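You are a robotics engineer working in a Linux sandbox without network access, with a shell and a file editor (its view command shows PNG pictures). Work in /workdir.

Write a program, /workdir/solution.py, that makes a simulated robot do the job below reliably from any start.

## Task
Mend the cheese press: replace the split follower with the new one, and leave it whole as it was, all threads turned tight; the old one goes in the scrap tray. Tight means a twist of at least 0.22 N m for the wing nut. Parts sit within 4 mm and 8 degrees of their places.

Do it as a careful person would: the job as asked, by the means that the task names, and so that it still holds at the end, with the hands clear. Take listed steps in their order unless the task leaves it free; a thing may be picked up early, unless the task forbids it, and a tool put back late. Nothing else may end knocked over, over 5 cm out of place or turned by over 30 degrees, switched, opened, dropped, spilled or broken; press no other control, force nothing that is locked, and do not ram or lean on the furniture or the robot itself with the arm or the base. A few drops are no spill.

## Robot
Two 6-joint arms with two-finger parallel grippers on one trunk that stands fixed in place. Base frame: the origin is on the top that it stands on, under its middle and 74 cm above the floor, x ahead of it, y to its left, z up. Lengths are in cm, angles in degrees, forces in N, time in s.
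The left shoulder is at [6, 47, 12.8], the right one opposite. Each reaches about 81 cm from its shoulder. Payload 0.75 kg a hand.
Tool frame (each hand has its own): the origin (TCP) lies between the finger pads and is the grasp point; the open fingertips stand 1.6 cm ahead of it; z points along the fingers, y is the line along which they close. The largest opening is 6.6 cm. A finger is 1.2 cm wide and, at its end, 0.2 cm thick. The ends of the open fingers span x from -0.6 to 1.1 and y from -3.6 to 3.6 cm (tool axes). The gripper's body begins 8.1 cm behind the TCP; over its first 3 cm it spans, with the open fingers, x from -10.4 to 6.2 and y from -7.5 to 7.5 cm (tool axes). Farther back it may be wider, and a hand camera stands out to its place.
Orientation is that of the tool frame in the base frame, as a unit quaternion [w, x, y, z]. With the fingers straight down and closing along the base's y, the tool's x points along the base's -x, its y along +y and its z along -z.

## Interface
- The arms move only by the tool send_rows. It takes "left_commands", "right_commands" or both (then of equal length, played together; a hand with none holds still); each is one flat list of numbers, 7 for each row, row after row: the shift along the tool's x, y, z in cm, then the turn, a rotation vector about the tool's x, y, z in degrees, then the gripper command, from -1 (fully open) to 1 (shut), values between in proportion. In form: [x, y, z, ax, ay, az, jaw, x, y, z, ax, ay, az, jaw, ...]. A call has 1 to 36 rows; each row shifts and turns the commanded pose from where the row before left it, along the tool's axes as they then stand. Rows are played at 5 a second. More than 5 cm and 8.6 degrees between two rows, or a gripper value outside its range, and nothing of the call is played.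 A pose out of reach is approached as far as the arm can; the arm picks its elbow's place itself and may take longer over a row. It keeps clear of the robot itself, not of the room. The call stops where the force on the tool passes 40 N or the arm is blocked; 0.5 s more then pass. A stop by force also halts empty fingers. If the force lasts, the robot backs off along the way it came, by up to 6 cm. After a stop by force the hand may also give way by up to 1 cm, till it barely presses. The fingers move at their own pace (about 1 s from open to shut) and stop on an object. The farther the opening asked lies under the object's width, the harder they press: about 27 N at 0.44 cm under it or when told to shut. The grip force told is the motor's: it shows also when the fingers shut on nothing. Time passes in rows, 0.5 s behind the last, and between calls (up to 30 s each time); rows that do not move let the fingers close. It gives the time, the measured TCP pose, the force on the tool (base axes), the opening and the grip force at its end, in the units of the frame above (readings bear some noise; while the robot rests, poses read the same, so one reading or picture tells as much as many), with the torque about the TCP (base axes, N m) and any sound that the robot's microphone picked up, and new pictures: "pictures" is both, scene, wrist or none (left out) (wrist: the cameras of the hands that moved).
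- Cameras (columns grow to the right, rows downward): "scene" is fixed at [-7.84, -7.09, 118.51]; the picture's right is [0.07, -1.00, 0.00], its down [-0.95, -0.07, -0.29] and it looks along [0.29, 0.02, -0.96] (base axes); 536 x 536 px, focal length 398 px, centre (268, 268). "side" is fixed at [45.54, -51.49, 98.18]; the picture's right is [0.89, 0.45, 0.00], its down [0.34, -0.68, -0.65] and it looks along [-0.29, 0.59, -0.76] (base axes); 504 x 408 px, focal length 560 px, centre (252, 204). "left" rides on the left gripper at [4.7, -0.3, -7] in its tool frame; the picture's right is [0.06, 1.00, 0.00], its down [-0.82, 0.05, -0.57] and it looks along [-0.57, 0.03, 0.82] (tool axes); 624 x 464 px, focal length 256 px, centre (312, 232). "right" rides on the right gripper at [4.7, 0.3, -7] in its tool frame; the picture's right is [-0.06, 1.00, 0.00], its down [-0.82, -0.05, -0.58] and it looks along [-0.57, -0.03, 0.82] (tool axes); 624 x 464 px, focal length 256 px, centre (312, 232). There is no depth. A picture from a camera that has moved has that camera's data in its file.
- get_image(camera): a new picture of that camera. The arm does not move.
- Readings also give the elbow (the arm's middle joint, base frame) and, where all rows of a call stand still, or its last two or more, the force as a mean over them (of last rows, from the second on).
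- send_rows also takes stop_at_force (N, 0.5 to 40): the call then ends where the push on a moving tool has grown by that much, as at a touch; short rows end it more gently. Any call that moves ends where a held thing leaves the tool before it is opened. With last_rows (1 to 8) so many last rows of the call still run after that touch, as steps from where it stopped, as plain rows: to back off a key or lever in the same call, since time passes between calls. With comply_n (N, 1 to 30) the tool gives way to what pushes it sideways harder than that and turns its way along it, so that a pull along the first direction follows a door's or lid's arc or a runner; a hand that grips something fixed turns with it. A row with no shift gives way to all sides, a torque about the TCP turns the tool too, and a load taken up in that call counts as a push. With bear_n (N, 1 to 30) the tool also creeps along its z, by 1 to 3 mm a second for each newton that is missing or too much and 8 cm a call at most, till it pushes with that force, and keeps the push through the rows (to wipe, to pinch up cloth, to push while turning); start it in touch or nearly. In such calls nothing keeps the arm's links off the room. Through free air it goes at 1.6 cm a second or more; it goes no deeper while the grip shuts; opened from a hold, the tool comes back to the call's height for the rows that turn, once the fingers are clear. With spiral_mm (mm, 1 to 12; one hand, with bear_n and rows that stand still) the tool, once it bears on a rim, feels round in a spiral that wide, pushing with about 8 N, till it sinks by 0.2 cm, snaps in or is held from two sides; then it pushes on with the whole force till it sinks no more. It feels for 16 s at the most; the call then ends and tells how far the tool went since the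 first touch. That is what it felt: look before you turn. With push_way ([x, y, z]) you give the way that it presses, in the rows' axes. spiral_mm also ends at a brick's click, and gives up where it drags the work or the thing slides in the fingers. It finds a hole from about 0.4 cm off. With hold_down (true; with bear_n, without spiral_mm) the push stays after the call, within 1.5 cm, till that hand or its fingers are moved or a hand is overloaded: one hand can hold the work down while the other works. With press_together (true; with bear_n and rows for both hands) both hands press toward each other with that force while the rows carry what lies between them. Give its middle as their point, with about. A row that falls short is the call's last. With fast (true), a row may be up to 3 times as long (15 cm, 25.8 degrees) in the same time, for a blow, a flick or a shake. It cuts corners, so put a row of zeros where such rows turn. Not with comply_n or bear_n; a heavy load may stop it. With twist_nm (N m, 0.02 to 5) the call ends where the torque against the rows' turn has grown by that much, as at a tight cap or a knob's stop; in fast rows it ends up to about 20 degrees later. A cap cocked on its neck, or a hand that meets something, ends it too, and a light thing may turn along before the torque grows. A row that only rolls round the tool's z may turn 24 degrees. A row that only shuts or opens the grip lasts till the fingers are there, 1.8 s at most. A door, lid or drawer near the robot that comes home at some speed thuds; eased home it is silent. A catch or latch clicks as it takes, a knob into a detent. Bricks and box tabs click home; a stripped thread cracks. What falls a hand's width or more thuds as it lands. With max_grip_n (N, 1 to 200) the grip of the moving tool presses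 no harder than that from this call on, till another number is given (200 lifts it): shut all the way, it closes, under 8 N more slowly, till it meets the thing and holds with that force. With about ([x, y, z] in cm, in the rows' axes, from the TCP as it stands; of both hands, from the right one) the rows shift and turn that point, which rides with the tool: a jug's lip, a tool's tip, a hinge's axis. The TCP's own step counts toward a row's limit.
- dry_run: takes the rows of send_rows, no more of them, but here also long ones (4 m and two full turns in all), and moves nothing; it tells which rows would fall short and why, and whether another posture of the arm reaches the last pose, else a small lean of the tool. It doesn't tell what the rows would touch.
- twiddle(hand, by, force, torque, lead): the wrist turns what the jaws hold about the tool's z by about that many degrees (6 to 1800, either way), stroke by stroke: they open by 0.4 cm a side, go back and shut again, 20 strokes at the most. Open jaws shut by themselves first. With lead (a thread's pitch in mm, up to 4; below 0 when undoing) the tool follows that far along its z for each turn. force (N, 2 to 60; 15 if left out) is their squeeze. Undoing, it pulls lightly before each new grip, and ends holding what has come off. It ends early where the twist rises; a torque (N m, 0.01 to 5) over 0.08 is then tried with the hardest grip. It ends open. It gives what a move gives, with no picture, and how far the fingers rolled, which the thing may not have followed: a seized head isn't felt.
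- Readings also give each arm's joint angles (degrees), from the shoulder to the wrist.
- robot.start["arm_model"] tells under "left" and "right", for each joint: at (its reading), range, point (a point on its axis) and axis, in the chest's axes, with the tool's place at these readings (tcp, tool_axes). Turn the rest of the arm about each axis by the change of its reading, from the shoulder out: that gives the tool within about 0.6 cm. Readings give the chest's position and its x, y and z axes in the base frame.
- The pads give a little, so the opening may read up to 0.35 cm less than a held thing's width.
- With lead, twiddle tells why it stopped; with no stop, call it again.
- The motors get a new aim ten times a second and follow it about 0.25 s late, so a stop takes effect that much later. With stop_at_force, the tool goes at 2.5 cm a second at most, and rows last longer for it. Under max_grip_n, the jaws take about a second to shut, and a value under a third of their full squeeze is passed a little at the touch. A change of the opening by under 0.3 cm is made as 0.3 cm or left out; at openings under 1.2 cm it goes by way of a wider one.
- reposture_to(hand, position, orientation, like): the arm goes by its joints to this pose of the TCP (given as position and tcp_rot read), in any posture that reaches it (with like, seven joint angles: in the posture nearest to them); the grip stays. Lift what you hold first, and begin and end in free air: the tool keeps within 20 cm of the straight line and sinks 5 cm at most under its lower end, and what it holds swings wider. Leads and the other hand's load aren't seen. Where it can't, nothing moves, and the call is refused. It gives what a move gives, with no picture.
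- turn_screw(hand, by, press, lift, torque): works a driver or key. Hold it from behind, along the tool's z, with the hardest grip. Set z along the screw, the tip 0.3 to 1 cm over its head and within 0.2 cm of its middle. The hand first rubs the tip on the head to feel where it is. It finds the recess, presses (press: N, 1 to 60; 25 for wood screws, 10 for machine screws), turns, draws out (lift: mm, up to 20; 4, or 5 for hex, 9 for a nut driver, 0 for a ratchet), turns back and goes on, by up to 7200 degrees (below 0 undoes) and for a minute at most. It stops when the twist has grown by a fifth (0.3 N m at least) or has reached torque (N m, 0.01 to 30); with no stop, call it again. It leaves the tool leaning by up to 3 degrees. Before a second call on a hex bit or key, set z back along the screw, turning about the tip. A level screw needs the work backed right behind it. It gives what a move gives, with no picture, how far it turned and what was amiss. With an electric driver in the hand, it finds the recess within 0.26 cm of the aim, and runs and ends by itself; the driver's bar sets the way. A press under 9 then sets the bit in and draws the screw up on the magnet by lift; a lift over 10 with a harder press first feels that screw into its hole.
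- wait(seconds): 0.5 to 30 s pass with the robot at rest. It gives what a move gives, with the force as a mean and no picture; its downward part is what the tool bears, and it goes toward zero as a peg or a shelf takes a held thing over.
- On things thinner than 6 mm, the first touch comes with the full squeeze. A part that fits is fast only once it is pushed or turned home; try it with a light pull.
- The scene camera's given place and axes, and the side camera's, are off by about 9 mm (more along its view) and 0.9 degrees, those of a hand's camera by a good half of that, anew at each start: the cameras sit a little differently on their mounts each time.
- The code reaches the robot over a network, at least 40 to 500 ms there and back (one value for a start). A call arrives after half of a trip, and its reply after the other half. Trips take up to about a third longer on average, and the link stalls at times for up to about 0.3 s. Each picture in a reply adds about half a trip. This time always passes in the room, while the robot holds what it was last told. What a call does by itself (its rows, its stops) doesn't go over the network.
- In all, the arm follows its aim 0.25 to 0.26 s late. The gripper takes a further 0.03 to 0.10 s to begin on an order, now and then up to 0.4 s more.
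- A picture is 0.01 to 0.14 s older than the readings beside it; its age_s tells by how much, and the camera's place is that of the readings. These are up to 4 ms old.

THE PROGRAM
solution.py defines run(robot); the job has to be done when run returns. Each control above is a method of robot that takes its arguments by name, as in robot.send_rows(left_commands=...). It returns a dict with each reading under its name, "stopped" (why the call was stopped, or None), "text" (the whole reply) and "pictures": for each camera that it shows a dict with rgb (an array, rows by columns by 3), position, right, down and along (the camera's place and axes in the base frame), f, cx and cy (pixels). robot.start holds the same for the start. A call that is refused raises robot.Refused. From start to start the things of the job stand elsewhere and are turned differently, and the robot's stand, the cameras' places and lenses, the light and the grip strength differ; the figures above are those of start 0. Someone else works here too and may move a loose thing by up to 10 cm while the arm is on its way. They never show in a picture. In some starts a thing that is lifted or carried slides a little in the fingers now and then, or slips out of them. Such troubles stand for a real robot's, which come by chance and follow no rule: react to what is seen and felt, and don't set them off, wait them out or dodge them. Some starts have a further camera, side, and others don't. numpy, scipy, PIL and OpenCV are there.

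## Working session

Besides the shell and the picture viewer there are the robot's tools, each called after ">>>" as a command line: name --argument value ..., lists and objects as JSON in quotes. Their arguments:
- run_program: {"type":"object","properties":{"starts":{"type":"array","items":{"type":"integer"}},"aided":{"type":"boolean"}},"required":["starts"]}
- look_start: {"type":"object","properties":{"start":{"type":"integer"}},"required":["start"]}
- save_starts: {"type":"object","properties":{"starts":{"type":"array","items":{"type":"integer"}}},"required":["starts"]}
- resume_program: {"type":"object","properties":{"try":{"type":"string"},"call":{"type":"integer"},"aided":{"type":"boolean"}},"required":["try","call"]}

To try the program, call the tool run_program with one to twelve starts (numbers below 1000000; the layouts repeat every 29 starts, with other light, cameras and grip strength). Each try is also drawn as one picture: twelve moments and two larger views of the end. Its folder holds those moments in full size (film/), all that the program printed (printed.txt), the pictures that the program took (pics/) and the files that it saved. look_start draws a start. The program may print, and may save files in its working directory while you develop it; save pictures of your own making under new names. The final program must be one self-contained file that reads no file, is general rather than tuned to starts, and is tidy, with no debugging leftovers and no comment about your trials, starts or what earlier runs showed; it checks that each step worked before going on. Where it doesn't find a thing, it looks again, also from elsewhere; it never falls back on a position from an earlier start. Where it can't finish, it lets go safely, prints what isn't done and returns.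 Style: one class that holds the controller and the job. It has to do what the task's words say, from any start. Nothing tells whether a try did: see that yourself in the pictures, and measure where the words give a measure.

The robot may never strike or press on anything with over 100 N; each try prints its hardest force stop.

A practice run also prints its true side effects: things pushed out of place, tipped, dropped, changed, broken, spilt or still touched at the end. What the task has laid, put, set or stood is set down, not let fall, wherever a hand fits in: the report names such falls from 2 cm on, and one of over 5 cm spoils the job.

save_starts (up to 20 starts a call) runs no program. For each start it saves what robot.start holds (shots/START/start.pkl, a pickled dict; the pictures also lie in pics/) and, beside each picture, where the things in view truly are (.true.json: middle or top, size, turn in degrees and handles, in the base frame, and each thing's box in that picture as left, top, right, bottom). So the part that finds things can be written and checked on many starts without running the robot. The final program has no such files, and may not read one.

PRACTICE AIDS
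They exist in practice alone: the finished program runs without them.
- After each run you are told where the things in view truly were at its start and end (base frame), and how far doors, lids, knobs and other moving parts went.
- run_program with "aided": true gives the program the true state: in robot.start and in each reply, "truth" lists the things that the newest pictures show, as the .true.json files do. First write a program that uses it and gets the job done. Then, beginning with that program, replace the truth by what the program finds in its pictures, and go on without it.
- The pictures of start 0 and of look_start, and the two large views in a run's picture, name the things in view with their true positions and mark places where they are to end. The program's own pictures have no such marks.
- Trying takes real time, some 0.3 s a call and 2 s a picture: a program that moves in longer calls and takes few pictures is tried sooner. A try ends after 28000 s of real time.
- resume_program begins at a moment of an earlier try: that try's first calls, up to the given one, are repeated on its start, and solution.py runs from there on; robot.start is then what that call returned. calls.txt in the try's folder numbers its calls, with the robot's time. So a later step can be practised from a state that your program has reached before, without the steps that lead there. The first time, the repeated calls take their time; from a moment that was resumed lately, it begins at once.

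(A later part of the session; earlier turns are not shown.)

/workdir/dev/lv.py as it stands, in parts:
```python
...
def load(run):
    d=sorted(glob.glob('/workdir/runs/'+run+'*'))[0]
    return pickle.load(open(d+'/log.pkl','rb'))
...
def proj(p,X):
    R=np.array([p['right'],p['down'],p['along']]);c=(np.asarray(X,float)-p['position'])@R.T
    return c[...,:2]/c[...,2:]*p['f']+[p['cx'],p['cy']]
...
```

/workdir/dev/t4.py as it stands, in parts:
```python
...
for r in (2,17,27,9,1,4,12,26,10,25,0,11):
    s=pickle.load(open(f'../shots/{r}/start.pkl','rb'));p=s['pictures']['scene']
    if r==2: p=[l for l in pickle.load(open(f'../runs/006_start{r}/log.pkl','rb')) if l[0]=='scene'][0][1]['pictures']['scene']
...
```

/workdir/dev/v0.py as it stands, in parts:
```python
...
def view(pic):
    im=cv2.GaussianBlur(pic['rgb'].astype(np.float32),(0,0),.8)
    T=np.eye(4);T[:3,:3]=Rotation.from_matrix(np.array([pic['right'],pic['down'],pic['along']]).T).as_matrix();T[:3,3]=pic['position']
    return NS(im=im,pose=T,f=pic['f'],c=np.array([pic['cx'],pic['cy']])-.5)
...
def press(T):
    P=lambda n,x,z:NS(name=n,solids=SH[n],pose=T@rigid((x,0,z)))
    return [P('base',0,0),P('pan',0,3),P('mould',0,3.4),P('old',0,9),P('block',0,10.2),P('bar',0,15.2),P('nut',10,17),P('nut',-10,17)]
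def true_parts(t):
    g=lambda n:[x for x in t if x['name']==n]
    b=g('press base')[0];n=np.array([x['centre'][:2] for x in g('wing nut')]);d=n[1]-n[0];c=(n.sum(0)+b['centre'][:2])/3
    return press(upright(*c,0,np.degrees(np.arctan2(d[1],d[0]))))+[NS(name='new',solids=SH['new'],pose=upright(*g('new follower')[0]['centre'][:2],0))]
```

View /tmp/a.png

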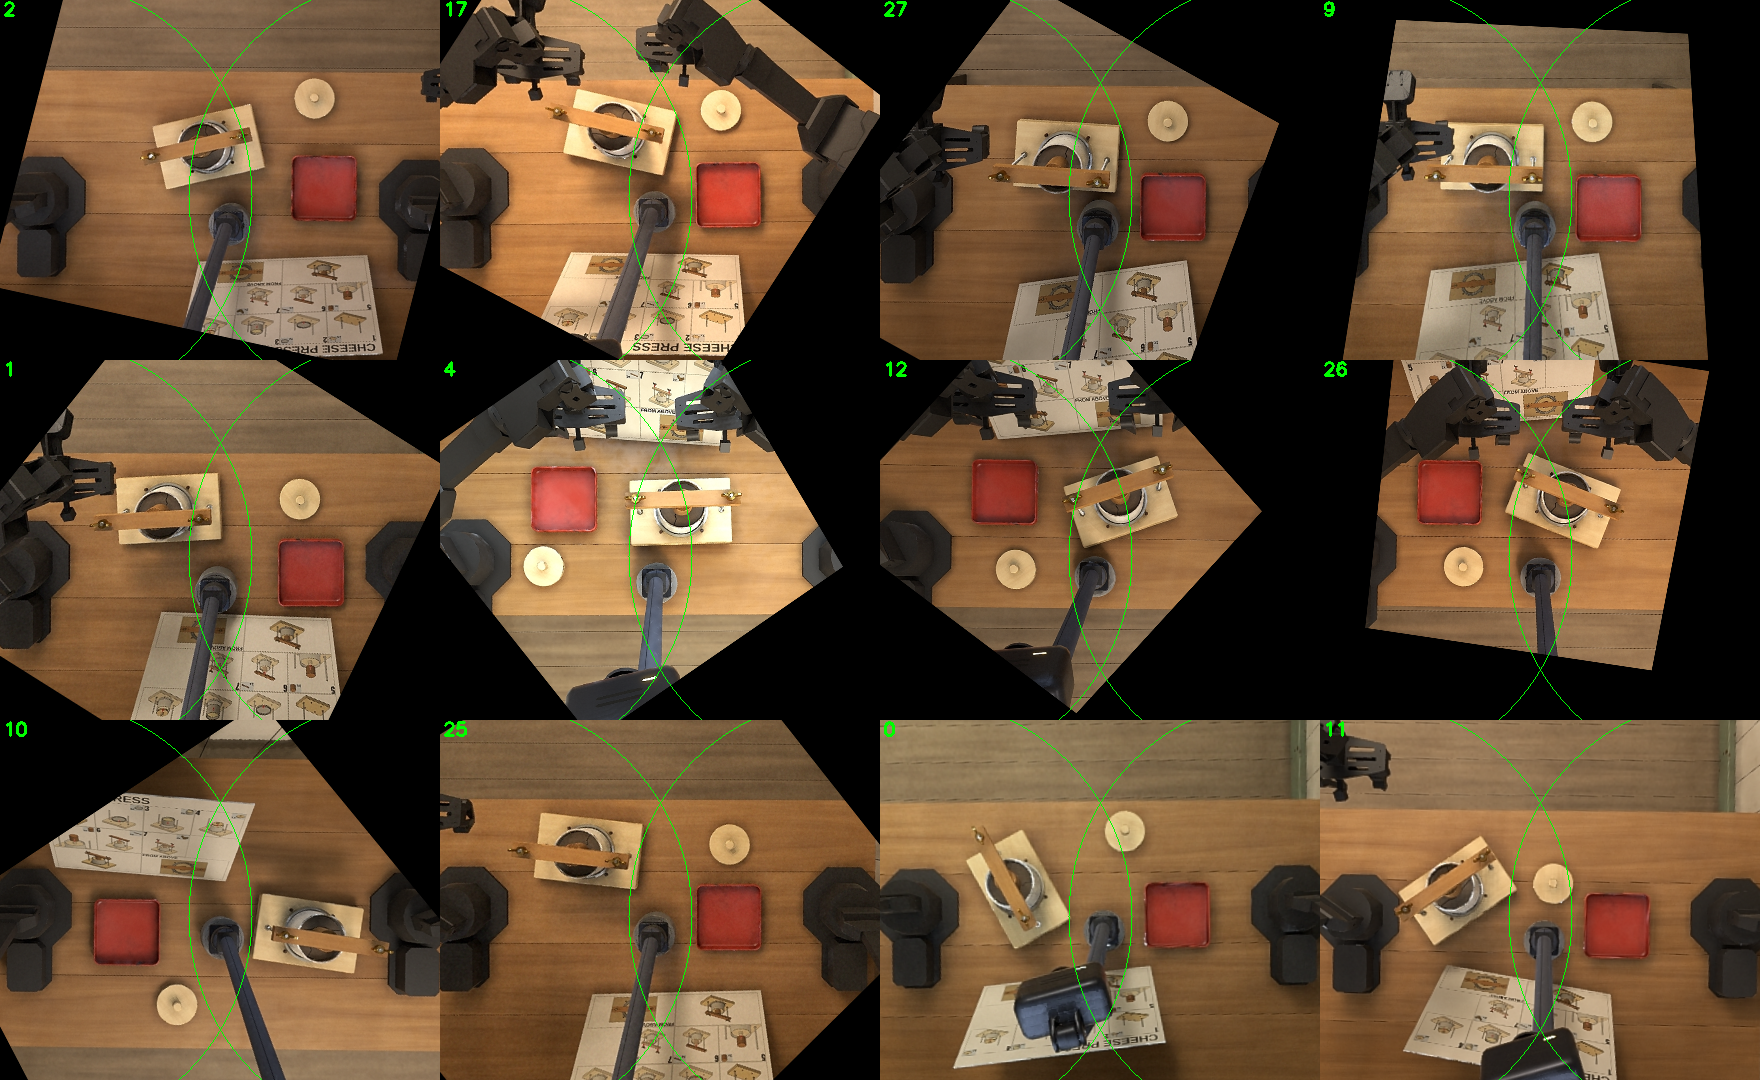

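```bash
mkdir -p /workdir/src && cd /workdir/src && cat > a_head.py <<'EOF'
"""Mend the cheese press: swap its split follower for the new one.

The wing nuts, the bar and the pusher block are set down on the table, the
split follower goes into the scrap tray, and the press is built up again round
the new one.

Arms, cameras and parts form one model with a common Kalman filter. Each picture
corrects it: the model's outlines are fitted to the edges seen. That yields the
parts' places, how they sit in the fingers, and the errors of the arms' joints
and the cameras' mounts. Lengths are in cm; poses are 4 x 4 matrices.
"""
import itertools
from types import SimpleNamespace

import cv2
import numpy as np
from scipy import ndimage
from scipy.spatial import ConvexHull
from scipy.spatial.transform import Rotation

DEG = np.pi / 180
inv = np.linalg.inv
norm = np.linalg.norm

# The robot.
HANDS = ("left", "right")
JOINTS = [0, 1, 3, 4, 5, 6]  # which of the seven readings are real joints
STICTION = np.array([0.2, 0.4, 0.4, 0.15, 0.25, 0.25]) * DEG  # how far each joint trails its aim
JOINT_ERROR = np.array([0.8, 0.6, 0.8, 2.5, 2.5, 2.5]) * DEG
FULL_OPENING = 6.6
FINGERTIP = np.array([0.42, 0.0, 1.62])  # middle of the fingertips in the tool frame
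HAND_LENGTH = 20.0  # wrist to TCP
WRIST_REACH = 58.6  # shoulder to wrist with the elbow still bent
TRAVEL_HEIGHT = 24.5  # a TCP this high carries any part over the press
FINGERS_DOWN = np.diag([-1.0, 1.0, -1.0, 1.0])

# The press. Its x runs along the bar; a part's origin is the middle of its foot.
NUTS = ("first nut", "second nut")
FOLLOWERS = ("split follower", "new follower")
SEATS = {
    "pan": (0, 0, 3.0), "mould": (0, 0, 3.4), "split follower": (0, 0, 9.0),
    "new follower": (0, 0, 9.0), "block": (0, 0, 10.2), "bar": (0, 0, 15.2),
    "first nut": (10, 0, 17.0), "second nut": (-10, 0, 17.0),
}
STUD_TOP = 18.5
THREAD_START = 17.75  # height of a nut that sits loose on its stud
THREAD_PITCH = 0.125
TIGHT_TORQUE = 0.45  # N m as read, which includes the wrist's friction

# Colours (RGB) in a picture exposed for the table top.
COLOURS = {
    "table": (200, 140, 85), "pale": (285, 240, 170), "wood": (232, 162, 92),
    "white": (280, 258, 228), "steel": (215, 198, 170), "dark": (100, 80, 60),
    "hole": (95, 62, 38), "brass": (160, 112, 40), "red": (205, 62, 52),
    "black": (38, 34, 30),
}
SHADES = np.array([0.0, -0.24, -0.75])  # log brightness of a top, a flank and a bore


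# --------------------------------------------------------------------- poses

def rigid(shift=(0, 0, 0), turn=(0, 0, 0)):
    pose = np.eye(4)
    pose[:3, :3] = cv2.Rodrigues(np.array(turn, float))[0]
    pose[:3, 3] = shift
    return pose


def upright(point, yaw=0.0):
    return rigid(point, (0, 0, yaw * DEG))


def carry(pose, points):
    return np.asarray(points, float) @ pose[:3, :3].T + pose[:3, 3]


def unit(vectors):
    return vectors / (norm(vectors, axis=-1, keepdims=True) + 1e-12)


def wrap(angle, period=360.0):
    return (angle + period / 2) % period - period / 2


def bearing(vector):
    return np.arctan2(vector[1], vector[0]) / DEG


def yaw_of(pose):
    return bearing(pose[:2, 0])


def tilt_of(pose):
    return np.arccos(np.clip(pose[2, 2], -1, 1)) / DEG


def turn_of(pose):
    return Rotation.from_matrix(pose[:3, :3]).as_rotvec()


def adjoint(pose):
    """Maps a small shift and turn in the pose's own axes to a twist in the base frame."""
    axes = pose[:3, :3]
    return np.block([[axes, np.cross(pose[:3, 3], axes.T).T], [np.zeros((3, 3)), axes]])


def spread(shift, turn):
    """Standard deviations of a pose, from cm and degrees (one number or three each)."""
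    return np.r_[np.broadcast_to(shift, 3), np.broadcast_to(turn, 3) * DEG]


def lattice(*axes):
    return np.stack(np.meshgrid(*axes, indexing="ij"), -1).reshape(-1, len(axes)).astype(float)


def steps(extent, step):
    """Evenly spaced values from -extent to extent."""
    return np.arange(-int(extent / step), int(extent / step) + 1) * step


# -------------------------------------------------------------------- solids

def prism(colour, corners, traced=True):
    """A convex solid. Only the outlines of traced solids are sought in pictures."""
    corners = np.array(corners, float)
    planes = np.unique(ConvexHull(corners).equations.round(6), axis=0)
    on = abs(corners @ planes[:, :3].T + planes[:, 3]) < 1e-4
    lines = [(corners[i], corners[j]) for i, j in itertools.combinations(range(len(corners)), 2)
             if (on[i] & on[j]).sum() > 1]
    return SimpleNamespace(colour=colour, traced=traced, planes=planes, lines=lines)


def box(colour, x, y, z, traced=True):
    return prism(colour, lattice(x, y, z), traced)


def drum(colour, radius, z, bore=0.0, at=(0, 0), traced=True):
    """An upright cylinder or tube."""
    return SimpleNamespace(colour=colour, traced=traced, planes=None, radius=radius, bore=bore,
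                           z=np.array(z, float), at=np.array(at, float))


def finger_solids(opening):
    end = [(0.94, 0, 1.62), (-0.1, 0, 1.62), (0.94, 0.05, 1.62), (-0.1, 0.05, 1.62)]
    waist = [(1.48, 0.18, -1), (-0.9, 0.18, -1), (1.48, 1.1, -1), (-0.9, 1.1, -1)]
    root = [(2.6, 0.3, -5), (-2.3, 0.3, -5), (3.1, 4.5, -5), (-2.3, 4.5, -5)]
    return [prism("black", [(x, side * (opening / 2 + y), z) for x, y, z in corners], traced)
            for side in (1, -1) for corners, traced in ((end + waist, True), (waist + root, False))]


WING = [(0.62, 0.45), (0.62, 1.2), (1.5, 2.3), (1.85, 2.45), (2.2, 2.1), (2.1, 1.45), (1.3, 0.6)]
NUT = [drum("brass", 0.9, (0, 1.2), 0.43)] + [
    prism("brass", [(side * x, y, z) for x, z in WING for y in (-0.2, 0.2)]) for side in (1, -1)]
SOLIDS = {
    "post": [drum("black", 2.2, (0, 75), traced=False), drum("black", 5.2, (0, 7), traced=False)],
    "tray": [box("red", (-8, 8), (-8, 8), (0, 2.5))],
    "base": [box("pale", (-12.5, 12.5), (-8, 8), (0, 2.9))]
    + [drum("hole", 0.35, (3, 3.9), at=at) for at in lattice((-5.07, 5.07), (-5.07, 5.07))]
    + [drum("steel", 0.4, (3, STUD_TOP - 0.08), at=(x, 0)) for x in (-10, 10)],
    "pan": [drum("steel", 6.6, (0, 1.6), 6.2), drum("dark", 6.2, (0, 0.4), traced=False)],
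    "mould": [drum("white", 5.6, (0, 8), 5.2), drum("dark", 5.2, (0, 5.5), traced=False),
              drum("pale", 4.9, (0, 5.6), traced=False)],
    "split follower": [drum("dark", 5, (0, 1.2)), drum("dark", 1, (1.2, 3.1))],
    "new follower": [drum("pale", 5, (0, 1.2)), drum("pale", 1, (1.2, 3.1))],
    "block": [drum("wood", 2.4, (0, 5))],
    "bar": [box("wood", (-12.2, 12.2), (-1.6, 1.6), (0, 1.8))]
    + [drum("hole", 0.6, (1.79, 1.81), at=(x, 0)) for x in (-10, 10)],
    "first nut": NUT,
    "second nut": NUT,
}


def handling(length, breadth, height, tips, width, opening, entry, round_):
    """A part's size; the fingertips' height over its foot, the width gripped and the opening
    to come with; and the height over the table at which its foot enters the press."""
    return SimpleNamespace(length=length, breadth=breadth, height=height, tips=tips, width=width,
                           opening=opening, entry=entry, round=round_)


PARTS = {
    **dict.fromkeys(NUTS, handling(4.4, 1.8, 2.5, 0.3, 1.8, 4.4, STUD_TOP, False)),
    **dict.fromkeys(FOLLOWERS, handling(10, 10, 3.1, 1.6, 2.0, 5.0, 11.4, True)),
    "bar": handling(24.4, 3.2, 1.8, 0.35, 3.2, 5.6, STUD_TOP, False),
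    "block": handling(4.8, 4.8, 5.0, 3.0, 4.8, FULL_OPENING, 12.1, True),
}
TONES = np.log(np.array(list(COLOURS.values())) + 15.0)


def strike(solid, origin, ways):
    """Where rays first meet a solid: the distance, and the face as an index into SHADES."""
    if solid.planes is not None:
        facing = ways @ solid.planes[:, :3].T + 1e-12
        cuts = -(solid.planes[:, :3] @ origin + solid.planes[:, 3]) / facing
        entries = np.where(facing < 0, cuts, -np.inf)
        near, far = entries.max(1), np.where(facing > 0, cuts, np.inf).min(1)
        face = (solid.planes[entries.argmax(1), 2] < 0.6).astype(int)
    else:
        offset = origin[:2] - solid.at
        flat = (ways[:, :2] ** 2).sum(1) + 1e-12
        middle = -ways[:, :2] @ offset / flat
        outer, inner = (np.sqrt(np.maximum(middle ** 2 - (offset @ offset - r * r) / flat, 0))
                        for r in (solid.radius, solid.bore))
        ends = (solid.z[:, None] - origin[2]) / (ways[:, 2] + 1e-12)
        near, far = np.maximum(ends.min(0), middle - outer), np.minimum(ends.max(0), middle + outer)
        in_bore = abs(near - middle) < inner
        face = np.where(in_bore, 2, near != ends.min(0))
        near = np.where(in_bore, middle + inner, near)
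    return np.where((near < far) & (near > 0), near, np.inf), face


def outline(solid, eye, spacing):
    """Points and tangents on a solid's edges and flanks, `spacing` radians apart as seen from `eye`."""
    points, tangents = [], []
    if solid.planes is not None:
        lines = solid.lines
    else:
        lines = []
        offset = eye[:2] - solid.at
        if norm(offset) > solid.radius:
            for side in (1, -1):
                angle = bearing(offset) * DEG + side * np.arccos(solid.radius / norm(offset))
                foot = solid.at + solid.radius * np.array([np.cos(angle), np.sin(angle)])
                lines.append([np.r_[foot, z] for z in solid.z])
        for radius, z in zip((solid.radius, solid.radius, solid.bore), solid.z[[0, 1, 1]]):
            if radius:
                count = np.clip(2 * np.pi * radius / spacing / norm(np.r_[offset, eye[2] - z]), 8, 90)
                angle = np.linspace(0, 2 * np.pi, int(count), endpoint=False)
                cos, sin = np.cos(angle), np.sin(angle)
                points.append(np.c_[solid.at + radius * np.c_[cos, sin], np.full_like(cos, z)])
                tangents.append(np.c_[-sin, cos, np.zeros_like(cos)])
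    for a, b in lines:
        count = int(np.clip(norm(b - a) / spacing / norm((a + b) / 2 - eye), 1, 40))
        points.append(a + (np.arange(count)[:, None] + 0.5) / count * (b - a))
        tangents.append(np.tile(unit(b - a), (count, 1)))
    return np.vstack(points), np.vstack(tangents)


# ------------------------------------------------------------------ pictures

def camera_pose(picture):
    axes = np.array([picture["right"], picture["down"], picture["along"]]).T
    return rigid(picture["position"], Rotation.from_matrix(axes).as_rotvec())


def make_view(camera, picture):
    image = cv2.GaussianBlur(np.asarray(picture["rgb"], np.float32), (0, 0), 0.8) + 15
    return SimpleNamespace(eye=camera + " eye", image=image, tones=np.log(image), focal=picture["f"],
                           centre=np.array([picture["cx"], picture["cy"]]) - 0.5,
                           size=np.array(image.shape[1::-1]))


def sample(image, pixels):
    """The image's colours at an (n, m, 2) array of pixels."""
    return cv2.remap(image, pixels.astype(np.float32), None, cv2.INTER_LINEAR,
                     borderMode=cv2.BORDER_REPLICATE)


def inside(view, pixels, margin=4):
    return ((pixels > margin) & (pixels < view.size - 1 - margin)).all(-1)


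def subset(edges, keep):
    return SimpleNamespace(**{key: value[keep] for key, value in vars(edges).items()})


def nearest_edges(view, edges, reach):
    """Seeks across each outline point, within its `reach` in pixels, the step in colour that
    the model expects. Returns the distances in pixels and weights, 0 where there is none."""
    along = steps(reach.max() + 2.5, 0.5)
    line = np.sqrt(sample(view.image, edges.pixel[:, None] + along[:, None] * edges.normal[:, None]))
    change = 2 * (line[:, 4:] - line[:, :-4]) / line.mean(1, keepdims=True)
    rise = (change * unit(edges.step)[:, None]).sum(2)
    along = along[3:-3]
    before, peak, after = rise[:, :-2], rise[:, 1:-1], rise[:, 2:]
    expected = 0.5 * norm(edges.step, axis=1)[:, None]
    found = (peak >= before) & (peak >= after) & (peak > 0.03 + 0.12 * expected) & (abs(along) < reach[:, None])
    merit = found * np.minimum(peak, 1.5 * expected) * np.exp(-(along / reach[:, None]) ** 2)
    best = np.arange(len(reach)), merit.argmax(1)
    curve = np.maximum(2 * peak[best] - before[best] - after[best], 1e-6)
    distance = along[best[1]] + 0.25 * (after[best] - before[best]) / curve
    return np.where(found[best], distance, 0), found[best] * np.minimum(peak[best] / 0.3, 1)


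def likeness(view, edges, pixels, gap):
    """How well the picture shows the outline at each of many places (n, points, 2), up to 1."""
    weigh = np.array([[0.4, 0.4, 0.4], [4, -4, 0], [0, 3, -3]], np.float32).T  # hue counts most
    ahead = sample(view.tones, pixels + gap * edges.normal)
    behind = sample(view.tones, pixels - gap * edges.normal)
    seen, expected = (ahead - behind) @ weigh, edges.step @ weigh
    agreement = 2 * (seen * expected).sum(2) / ((seen ** 2).sum(2) + (expected ** 2).sum(1))
    return (np.maximum(agreement, 0) ** 2 * inside(view, pixels)).mean(1)


EOF
cat > b_model.py <<'EOF'
class PressMender:
    """The controller and the job."""

    def __init__(self, robot):
        self.robot = robot
        start = robot.start
        chest = np.eye(4)
        chest[:3, :3], chest[:3, 3] = np.array(start["chest axes"]).T, start["chest position"]
        self.arms = {hand: self.describe_arm(start["arm_model"][hand], chest) for hand in HANDS}
        names = [hand + tail for hand in HANDS for tail in (" arm", "", " eye")] + ["scene eye", *SOLIDS]
        self.nodes = {name: SimpleNamespace(parent=None, local=np.eye(4), solids=[],
                                            slot=slice(6 * i, 6 * i + 6))
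                      for i, name in enumerate(names)}
        self.covariance = 1e-10 * np.eye(6 * len(names))
        self.ground = None
        self.read(start)
        self.place("post", None, np.eye(4), spread(0.01, 0.01))
        self.place("scene eye", None, camera_pose(start["pictures"]["scene"]), spread((1, 1, 2), 0.8))
        for hand in HANDS:
            mount = inv(self.pose(hand + " arm")) @ camera_pose(start["pictures"][hand])
            self.loosen(hand + " arm", JOINT_ERROR)
            self.place(hand, hand + " arm", np.eye(4), spread(0.08, 0.2))
            self.place(hand + " eye", hand, mount, spread(0.6, 0.35))

    # ------------------------------------------------------------ kinematics

    @staticmethod
    def describe_arm(model, chest):
        tool = rigid(model["tcp"], Rotation.from_matrix(np.array(model["tool_axes"]).T).as_rotvec())
        points = carry(chest, np.array(model["point"])[JOINTS])
        rest = np.array(model["at"])[JOINTS] * DEG
        return SimpleNamespace(
            points=points, axes=unit(np.array(model["axis"])[JOINTS] @ chest[:3, :3].T), rest=rest,
            tool=chest @ tool, shoulder=points[1], angles=rest, errors=np.zeros(6), lag=np.zeros(6),
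            aim=rest, jaw=-1.0, opening=FULL_OPENING, force=np.zeros(3), twist=0.0)

    def forward(self, hand, angles):
        """The tool's pose at these joint angles, and each joint's twist in the base frame."""
        arm = self.arms[hand]
        pose, axes, points = np.eye(4), [], []
        for axis, point, angle in zip(arm.axes, arm.points, angles - arm.rest):
            axes.append(pose[:3, :3] @ axis)
            points.append(carry(pose, point))
            joint = rigid(turn=axis * angle)
            joint[:3, 3] = point - joint[:3, :3] @ point
            pose = pose @ joint
        return pose @ arm.tool, np.c_[np.cross(points, axes), axes].T

    def inverse(self, hand, goal, angles):
        """The joint angles near `angles` that give the tool this pose."""
        for _ in range(12):
            pose, twists = self.forward(hand, angles)
            gap = inv(pose) @ goal
            change = np.linalg.lstsq(twists, adjoint(pose) @ np.r_[gap[:3, 3], turn_of(gap)], rcond=1e-5)[0]
            angles = angles + np.clip(change, -0.2, 0.2)
            if abs(change).max() < 1e-4:
                break
        return angles

    def read(self, reply):
        for hand, arm in self.arms.items():
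            w, x, y, z = reply[hand + "_tcp_rot"]
            pose = rigid(reply[hand + "_position"], Rotation.from_quat([x, y, z, w]).as_rotvec())
            angles = self.inverse(hand, pose, np.array(reply[hand + "_joint angles"])[JOINTS] * DEG)
            # What the joint errors don't explain holds only near the posture where it was seen.
            kept = np.exp(-norm((angles - arm.angles) / np.array([25, 25, 25, 25, 25, 90]) / DEG))
            tool = self.nodes[hand]
            tool.local = rigid(kept * tool.local[:3, 3], kept * turn_of(tool.local))
            self.covariance[tool.slot] *= kept
            self.covariance[:, tool.slot] *= kept
            self.loosen(hand, np.sqrt(1 - kept ** 2) * spread(0.08, 0.2))
            arm.angles, arm.opening = angles, reply[hand + "_gripper_width"]
            arm.force, arm.twist = np.array(reply[hand + "_wrist_force"]), reply[hand + "_ft_torque"][2]
        return reply

    # ------------------------------------------------------------- the model

    def pose(self, name):
        """Where a hand, camera or part truly is, as far as known."""
        if name is None:
            return np.eye(4)
        if name.endswith(" arm"):
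            arm = self.arms[name.split()[0]]
            return self.forward(name.split()[0], arm.angles + arm.errors)[0]
        return self.pose(self.nodes[name].parent) @ self.nodes[name].local

    def position(self, name):
        return self.pose(name)[:3, 3]

    def sensitivity(self, name):
        """A node's twist in the base frame for a change in each of the filter's states."""
        if name is None:
            return np.zeros((6, len(self.covariance)))
        node = self.nodes[name]
        twists = self.sensitivity(node.parent)
        if name.endswith(" arm"):
            arm = self.arms[name.split()[0]]
            twists[:, node.slot] = self.forward(name.split()[0], arm.angles + arm.errors)[1]
        else:
            twists[:, node.slot] = adjoint(self.pose(name))
        return twists

    def family(self, name):
        """A node and all that rides on it."""
        return [name] + [member for child, node in self.nodes.items() if node.parent == name
                         for member in self.family(child)]

    def loosen(self, name, deviations):
        slot = self.nodes[name].slot
        self.covariance[slot, slot] += np.diag(deviations ** 2)

    def place(self, name, parent, local, deviations):
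        """Sets a node anew, forgetting what was known of it."""
        node = self.nodes[name]
        node.parent, node.local, node.solids = parent, local, SOLIDS.get(name, [])
        self.covariance[node.slot] = self.covariance[:, node.slot] = 0
        self.loosen(name, deviations)

    def hand_on(self, name, parent, deviations):
        """Lets a part ride on another parent from where it now is."""
        node, pose = self.nodes[name], self.pose(name)
        change = np.eye(len(self.covariance))
        change[node.slot] = inv(adjoint(pose)) @ (self.sensitivity(name) - self.sensitivity(parent))
        self.covariance = change @ self.covariance @ change.T
        node.parent, node.local = parent, inv(self.pose(parent)) @ pose
        self.loosen(name, deviations)

    def correct(self, change):
        for name, node in self.nodes.items():
            if name.endswith(" arm"):
                arm = self.arms[name.split()[0]]
                arm.errors = arm.errors + change[node.slot]
            else:
                node.local = node.local @ rigid(change[node.slot][:3], change[node.slot][3:])

    def assume(self, name, local, deviations):
        """Tells the filter how a part must sit on its parent, and how strictly in each direction."""
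        node = self.nodes[name]
        gap = inv(node.local) @ local
        gain = self.covariance[:, node.slot] @ inv(self.covariance[node.slot, node.slot] + np.diag(deviations ** 2))
        self.correct(gain @ np.r_[gap[:3, 3], turn_of(gap)])
        self.covariance = self.covariance - gain @ self.covariance[node.slot]

    def snapshot(self):
        return ([vars(item).copy() for item in (*self.nodes.values(), *self.arms.values())],
                self.covariance.copy())

    def restore(self, snapshot):
        for item, fields in zip((*self.nodes.values(), *self.arms.values()), snapshot[0]):
            vars(item).update(fields)
        self.covariance = snapshot[1].copy()

EOF
cat > c_see.py <<'EOF'
    # ---------------------------------------------------------------- seeing

    def picture(self, camera):
        for hand in HANDS:
            self.nodes[hand].solids = finger_solids(self.arms[hand].opening) if hand == camera else []
        return make_view(camera, self.robot.get_image(camera=camera)["pictures"][camera])

    def project(self, view, points):
        seen = carry(inv(self.pose(view.eye)), points)
        return seen[..., :2] / np.maximum(seen[..., 2:], 1e-3) * view.focal + view.centre

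    def rays(self, view, pixels):
        return unit(np.c_[(pixels - view.centre) / view.focal, np.ones(len(pixels))]
                    @ self.pose(view.eye)[:3, :3].T)

    def render(self, view, pixels, names):
        """The distance and tone that the model shows at these pixels; the table lies behind all."""
        eye, ways = self.position(view.eye), self.rays(view, pixels)
        depth, tone = np.full(len(ways), np.inf), np.tile(TONES[0], (len(ways), 1))
        for name in names:
            back = inv(self.pose(name))
            for solid in self.nodes[name].solids:
                distance, face = strike(solid, carry(back, eye), ways @ back[:3, :3].T)
                nearer = distance < depth
                depth[nearer] = distance[nearer]
                shade = SHADES[face[nearer], None] * (solid.colour not in ("black", "brass"))
                tone[nearer] = TONES[list(COLOURS).index(solid.colour)] + shade
        return depth, tone

    def edges(self, view, names, hiding=None, spacing=4):
        """The points of these things' outlines that a view should show."""
        eye = self.position(view.eye)
        points, tangents, owners = [np.zeros((0, 3))], [np.zeros((0, 3))], []
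        for name in names:
            pose = self.pose(name)
            for solid in self.nodes[name].solids:
                if solid.traced:
                    point, tangent = outline(solid, carry(inv(pose), eye), spacing / view.focal)
                    points.append(carry(pose, point))
                    tangents.append(tangent @ pose[:3, :3].T)
                    owners += [name] * len(point)
        point = np.vstack(points)
        pixel = self.project(view, point)
        normal = unit(self.project(view, point + 0.01 * np.vstack(tangents)) - pixel) @ [[0, 1], [-1, 0]]
        edges = subset(SimpleNamespace(point=point, pixel=pixel, normal=normal, owner=np.array(owners, str)),
                       inside(view, pixel))
        probes = np.vstack([edges.pixel + side * edges.normal for side in (0, 1.5, -1.5)])
        depth, tone = self.render(view, probes, hiding or list(self.nodes))
        count = len(edges.pixel)
        edges.step = tone[count:2 * count] - tone[2 * count:]
        shown = depth[:count] > norm(edges.point - eye, axis=1) - 0.01
        return subset(edges, shown & (norm(edges.step, axis=1) > 0.15))

    def slopes(self, view, edges):
        """How far each outline point moves across itself, in pixels, for a change in each state."""
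        eye = self.pose(view.eye)
        seen = carry(inv(eye), edges.point)
        across = edges.normal * view.focal / seen[:, 2:]
        gradient = np.c_[across, -(across * seen[:, :2]).sum(1) / seen[:, 2]] @ eye[:3, :3].T
        per_twist = np.c_[gradient, np.cross(edges.point, gradient)]
        slopes = -per_twist @ self.sensitivity(view.eye)
        for name in set(edges.owner):
            own = edges.owner == name
            slopes[own] += per_twist[own] @ self.sensitivity(name)
        return slopes

    def fit(self, view, names=None):
        """Corrects the model by a picture. Returns the share of each thing's outline that was found."""
        names = names or list(self.nodes)
        prior, total = inv(self.covariance), np.zeros(len(self.covariance))
        for limit in (14, 8, 5, 3, 3):
            edges = self.edges(view, names)
            if not len(edges.point):
                return {}
            slopes = self.slopes(view, edges)
            reach = np.clip(3 * np.sqrt(((slopes @ self.covariance) * slopes).sum(1)), 3, limit)
            distance, strength = nearest_edges(view, edges, reach)
            miss = distance
            for scale in np.geomspace(1, 0.22, 6):
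                weighted = slopes.T * (strength / 4 / (1 + (miss / (scale * reach)) ** 2) ** 2)
                information = weighted @ slopes + prior
                change = np.linalg.solve(information, weighted @ distance - prior @ total)
                miss = distance - slopes @ change
            self.correct(change)
            total += change
        covariance = inv(information)
        self.covariance = (covariance + covariance.T) / 2
        found = (strength > 0) & (abs(miss) < 1.2)
        weight = np.minimum(norm(edges.step, axis=1), 0.8)
        return {str(name): np.average(found[edges.owner == name], weights=weight[edges.owner == name])
                for name in set(edges.owner)}

    def lock_on(self, view, names, moves):
        """Tries many rigid moves of an outline, and lets the filter account for the best one."""
        edges = self.edges(view, names, spacing=10)
        if len(edges.point) < 10:
            return
        pixels = self.project(view, np.array([carry(move, edges.point) for move in moves]))
        distance = ((pixels[likeness(view, edges, pixels, 3).argmax()] - edges.pixel) * edges.normal).sum(1)
        slopes = self.slopes(view, edges)
        self.correct(np.linalg.solve(slopes.T @ slopes + 100 * inv(self.covariance), slopes.T @ distance))

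    def calibrate_camera(self, hand, view):
        """Finds how a hand's camera sits on its mount, from the fingers in its picture."""
        before = self.snapshot()
        shifts = lattice(steps(1.8, 0.15), steps(1.8, 0.15), steps(1.8, 0.25)) @ self.pose(view.eye)[:3, :3].T
        self.lock_on(view, [hand], [rigid(shift) for shift in shifts])
        if self.fit(view, [hand]).get(hand, 0) > 0.7:
            return True
        self.restore(before)
        return False

    def candidates(self, view, name, places, yaws, count=4):
        """The likeliest upright poses of a thing, with all that rides on it, among these places and yaws."""
        node, family, scores = self.nodes[name], self.family(name), []
        local, middle = node.local, places.mean(0)
        for yaw in yaws:
            node.local = inv(self.pose(node.parent)) @ upright(middle, yaw)
            edges = self.edges(view, family, family, spacing=6)
            edges = subset(edges, slice(None, None, len(edges.point) // 90 + 1))
            pixels = self.project(view, edges.point + (places - middle)[:, None])
            scores.append(likeness(view, edges, pixels, 2.5) if len(edges.point) else np.zeros(len(places)))
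        node.local = local
        best, poses = np.max(scores, 0), []
        for _ in range(count):
            index = best.argmax()
            if best[index] > 0:
                poses.append((upright(places[index], yaws[np.argmax(scores, 0)[index]]), best[index]))
            best[norm(places - places[index], axis=1) < 4] = 0
        return poses

    def find(self, view, name):
        """Seeks the press, the tray or a follower all over the table."""
        places = lattice(np.arange(-35, 50, 0.8), steps(44, 0.8), [0])
        places = places[inside(view, self.project(view, places))]
        yaws = np.arange(0, {"base": 180, "tray": 90}.get(name, 1), 7.5)
        before = self.snapshot()
        self.place(name, None, np.eye(4), spread(1, 1))
        self.DBG = found = self.candidates(view, name, places, yaws)
        for pose, score in found:
            self.restore(before)
            self.place(name, None, pose, spread((10, 10, 0.01), (0.02, 0.02, 10)))
            self.DBG2 = self.fit(view, self.family(name))
            if self.DBG2.get(name, 0) > 0.45:
                return True
        self.restore(before)
        return False

EOF
cd ../dev; cat > t5.py <<'EOF'
import pickle,json,time,sys
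exec(''.join(open(f'../src/{n}.py').read() for n in('a_head','b_model','c_see')))
np.set_printoptions(precision=2,suppress=True,linewidth=170)
for r in range(29):
    s=pickle.load(open(f'../shots/{r}/start.pkl','rb'));T={x['name']:x for x in json.load(open(f'../shots/{r}/pics/000_scene.true.json'))['things']}
    J=PressMender(SimpleNamespace(start=s,get_image=lambda camera:s));t=time.time();line=f'{r:2d} '
    for h in HANDS:
        v=J.picture(h);ok=J.calibrate_camera(h,v);line+='%d %.2f '%(ok,J.fit(v,[h]).get(h,0))
    v=J.picture('scene')
    for n in SEATS:
        if n!='new follower': J.place(n,'base',rigid(SEATS[n]),spread(.05,.2))
    for n,k in(('base','press base'),('tray','scrap'),('new follower','new follower')):
        ok=J.find(v,n);c=T[k].get('centre',T[k].get('top'))
        line+=f"| {ok:d} {np.array([x[1] for x in J.DBG[:2]])} {J.DBG2.get(n,0):.2f} d={norm(J.position(n)[:2]-c[:2]):.1f} "+(f"{wrap(yaw_of(J.pose(n))-T[k]['yaw'],90):.0f} " if n!='new follower' else '')
    print(line,'%.1fs'%(time.time()-t))
EOF
python3 t5.py; python3 -c "
from lv import *
print([l[1].keys() for l in load('006_start0') if l[0]=='scene'])"
```

```text
 0 1 0.99 1 0.99 | 1 [0.44 0.18] 0.95 d=1.3 1 | 1 [0.71 0.29] 0.57 d=1.7 -0 | 1 [0.96 0.52] 1.00 d=1.6  4.0s
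 1 1 0.96 1 0.99 | 1 [0.29 0.14] 0.83 d=0.7 0 | 1 [0.55 0.25] 0.63 d=0.4 0 | 1 [0.67 0.51] 0.99 d=0.8  3.9s
 2 1 0.97 1 0.98 | 1 [0.47 0.17] 0.85 d=2.0 -0 | 1 [0.55 0.3 ] 0.54 d=2.2 -0 | 1 [0.7  0.65] 0.64 d=2.1  4.1s
 3 1 0.99 1 0.99 | 1 [0.39 0.17] 0.89 d=1.0 -1 | 1 [0.49 0.25] 0.60 d=0.8 -1 | 1 [0.74 0.46] 0.99 d=0.9  4.4s
 4 1 0.74 1 0.97 | 1 [0.51 0.19] 0.75 d=0.3 -0 | 1 [0.65 0.28] 0.62 d=0.4 0 | 1 [0.8  0.39] 0.93 d=0.4  3.4s
 5 1 0.85 1 0.99 | 1 [0.47 0.19] 0.80 d=1.5 0 | 1 [0.6  0.28] 0.48 d=1.5 -3 | 1 [0.87 0.45] 0.92 d=1.3  3.6s
 6 1 0.98 1 0.99 | 1 [0.56 0.16] 0.83 d=1.4 0 | 1 [0.56 0.26] 0.63 d=1.7 -0 | 1 [0.72 0.45] 0.90 d=1.5  4.7s
 7 1 0.98 1 0.97 | 1 [0.35 0.15] 0.77 d=0.8 0 | 1 [0.47 0.25] 0.60 d=1.1 0 | 1 [0.68 0.43] 0.96 d=0.7  4.2s
 8 1 0.99 1 1.00 | 1 [0.32 0.18] 0.79 d=0.6 -1 | 1 [0.49 0.22] 0.66 d=0.7 -0 | 1 [0.73 0.49] 0.99 d=0.6  4.3s
 9 1 0.99 1 0.98 | 1 [0.35 0.15] 0.74 d=1.3 -0 | 1 [0.46 0.24] 0.58 d=0.9 1 | 1 [0.71 0.41] 0.98 d=1.3  4.6s
10 1 0.87 1 0.95 | 1 [0.51 0.2 ] 0.94 d=0.2 -0 | 1 [0.54 0.27] 0.56 d=0.8 -0 | 1 [0.89 0.46] 0.92 d=0.3  4.5s
11 1 0.98 1 0.97 | 1 [0.37 0.2 ] 0.97 d=0.6 -1 | 1 [0.82 0.3 ] 0.61 d=1.1 -2 | 1 [0.95 0.56] 1.00 d=0.7  4.3s
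12 1 0.95 1 0.96 | 1 [0.33 0.14] 0.78 d=1.6 -0 | 1 [0.38 0.17] 0.53 d=1.6 -0 | 1 [0.78 0.48] 0.94 d=1.5  3.6s
13 1 0.97 1 0.95 | 1 [0.4  0.15] 0.95 d=1.1 1 | 1 [0.52 0.26] 0.58 d=2.0 1 | 1 [0.78 0.47] 0.98 d=1.4  5.0s
14 1 0.99 1 0.95 | 1 [0.39 0.17] 0.76 d=0.3 -0 | 1 [0.41 0.17] 0.49 d=0.6 -1 | 1 [0.71 0.33] 0.94 d=0.7  3.6s
15 1 0.98 1 0.99 | 1 [0.39 0.2 ] 0.88 d=0.2 -0 | 1 [0.47 0.23] 0.58 d=0.4 0 | 1 [0.75 0.45] 0.95 d=0.6  4.5s
16 1 0.97 1 0.99 | 1 [0.36 0.16] 0.75 d=0.6 0 | 1 [0.47 0.2 ] 0.56 d=0.6 0 | 1 [0.67 0.43] 0.94 d=0.6  5.0s
17 1 1.00 1 0.98 | 1 [0.48 0.18] 0.92 d=0.7 0 | 1 [0.61 0.33] 0.67 d=0.9 1 | 1 [0.81 0.61] 0.99 d=1.0  4.4s
18 1 1.00 1 0.99 | 1 [0.47 0.16] 0.81 d=0.5 -1 | 1 [0.61 0.25] 0.77 d=0.5 1 | 1 [0.83 0.51] 0.98 d=0.3  5.0s
19 1 0.96 1 0.97 | 1 [0.45 0.15] 0.87 d=0.4 -1 | 1 [0.41 0.2 ] 0.47 d=0.8 -1 | 1 [0.82 0.52] 0.99 d=0.7  4.7s
20 1 0.97 1 0.97 | 1 [0.39 0.15] 0.90 d=0.3 1 | 1 [0.69 0.33] 0.83 d=0.6 0 | 1 [0.86 0.57] 1.00 d=0.3  4.5s
21 1 0.99 1 0.97 | 1 [0.35 0.16] 0.85 d=0.9 1 | 1 [0.5  0.24] 0.63 d=0.2 0 | 1 [0.67 0.46] 0.98 d=0.8  4.1s
22 1 0.98 1 0.98 | 1 [0.36 0.17] 0.69 d=2.0 1 | 1 [0.47 0.18] 0.46 d=4.8 0 | 1 [0.67 0.43] 0.91 d=2.0  3.9s
23 1 0.98 1 0.99 | 1 [0.36 0.16] 0.78 d=2.1 -1 | 1 [0.4  0.19] 0.56 d=2.4 0 | 1 [0.65 0.44] 0.94 d=2.0  4.1s
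24 1 0.98 1 0.98 | 1 [0.4  0.17] 0.76 d=0.2 -0 | 1 [0.46 0.2 ] 0.60 d=0.6 -0 | 1 [0.71 0.44] 0.99 d=0.3  4.5s
25 1 0.94 1 0.98 | 1 [0.39 0.19] 0.93 d=1.1 -0 | 1 [0.7  0.29] 0.67 d=1.4 0 | 1 [0.89 0.56] 1.00 d=1.1  4.9s
26 1 0.97 1 0.99 | 1 [0.4  0.18] 0.84 d=0.7 -1 | 1 [0.64 0.3 ] 0.69 d=1.6 -1 | 1 [0.91 0.39] 0.98 d=1.1  3.8s
27 1 1.00 1 0.99 | 1 [0.34 0.16] 0.78 d=0.4 -1 | 1 [0.43 0.19] 0.69 d=0.6 -0 | 1 [0.58 0.42] 0.99 d=0.5  4.5s
28 1 0.99 1 0.97 | 1 [0.31 0.16] 0.77 d=0.6 1 | 1 [0.48 0.22] 0.72 d=1.3 1 | 1 [0.76 0.48] 1.00 d=1.0  4.5s
[dict_keys(['stopped', 'text', 'taken', 'truth', 'pictures'])]
```

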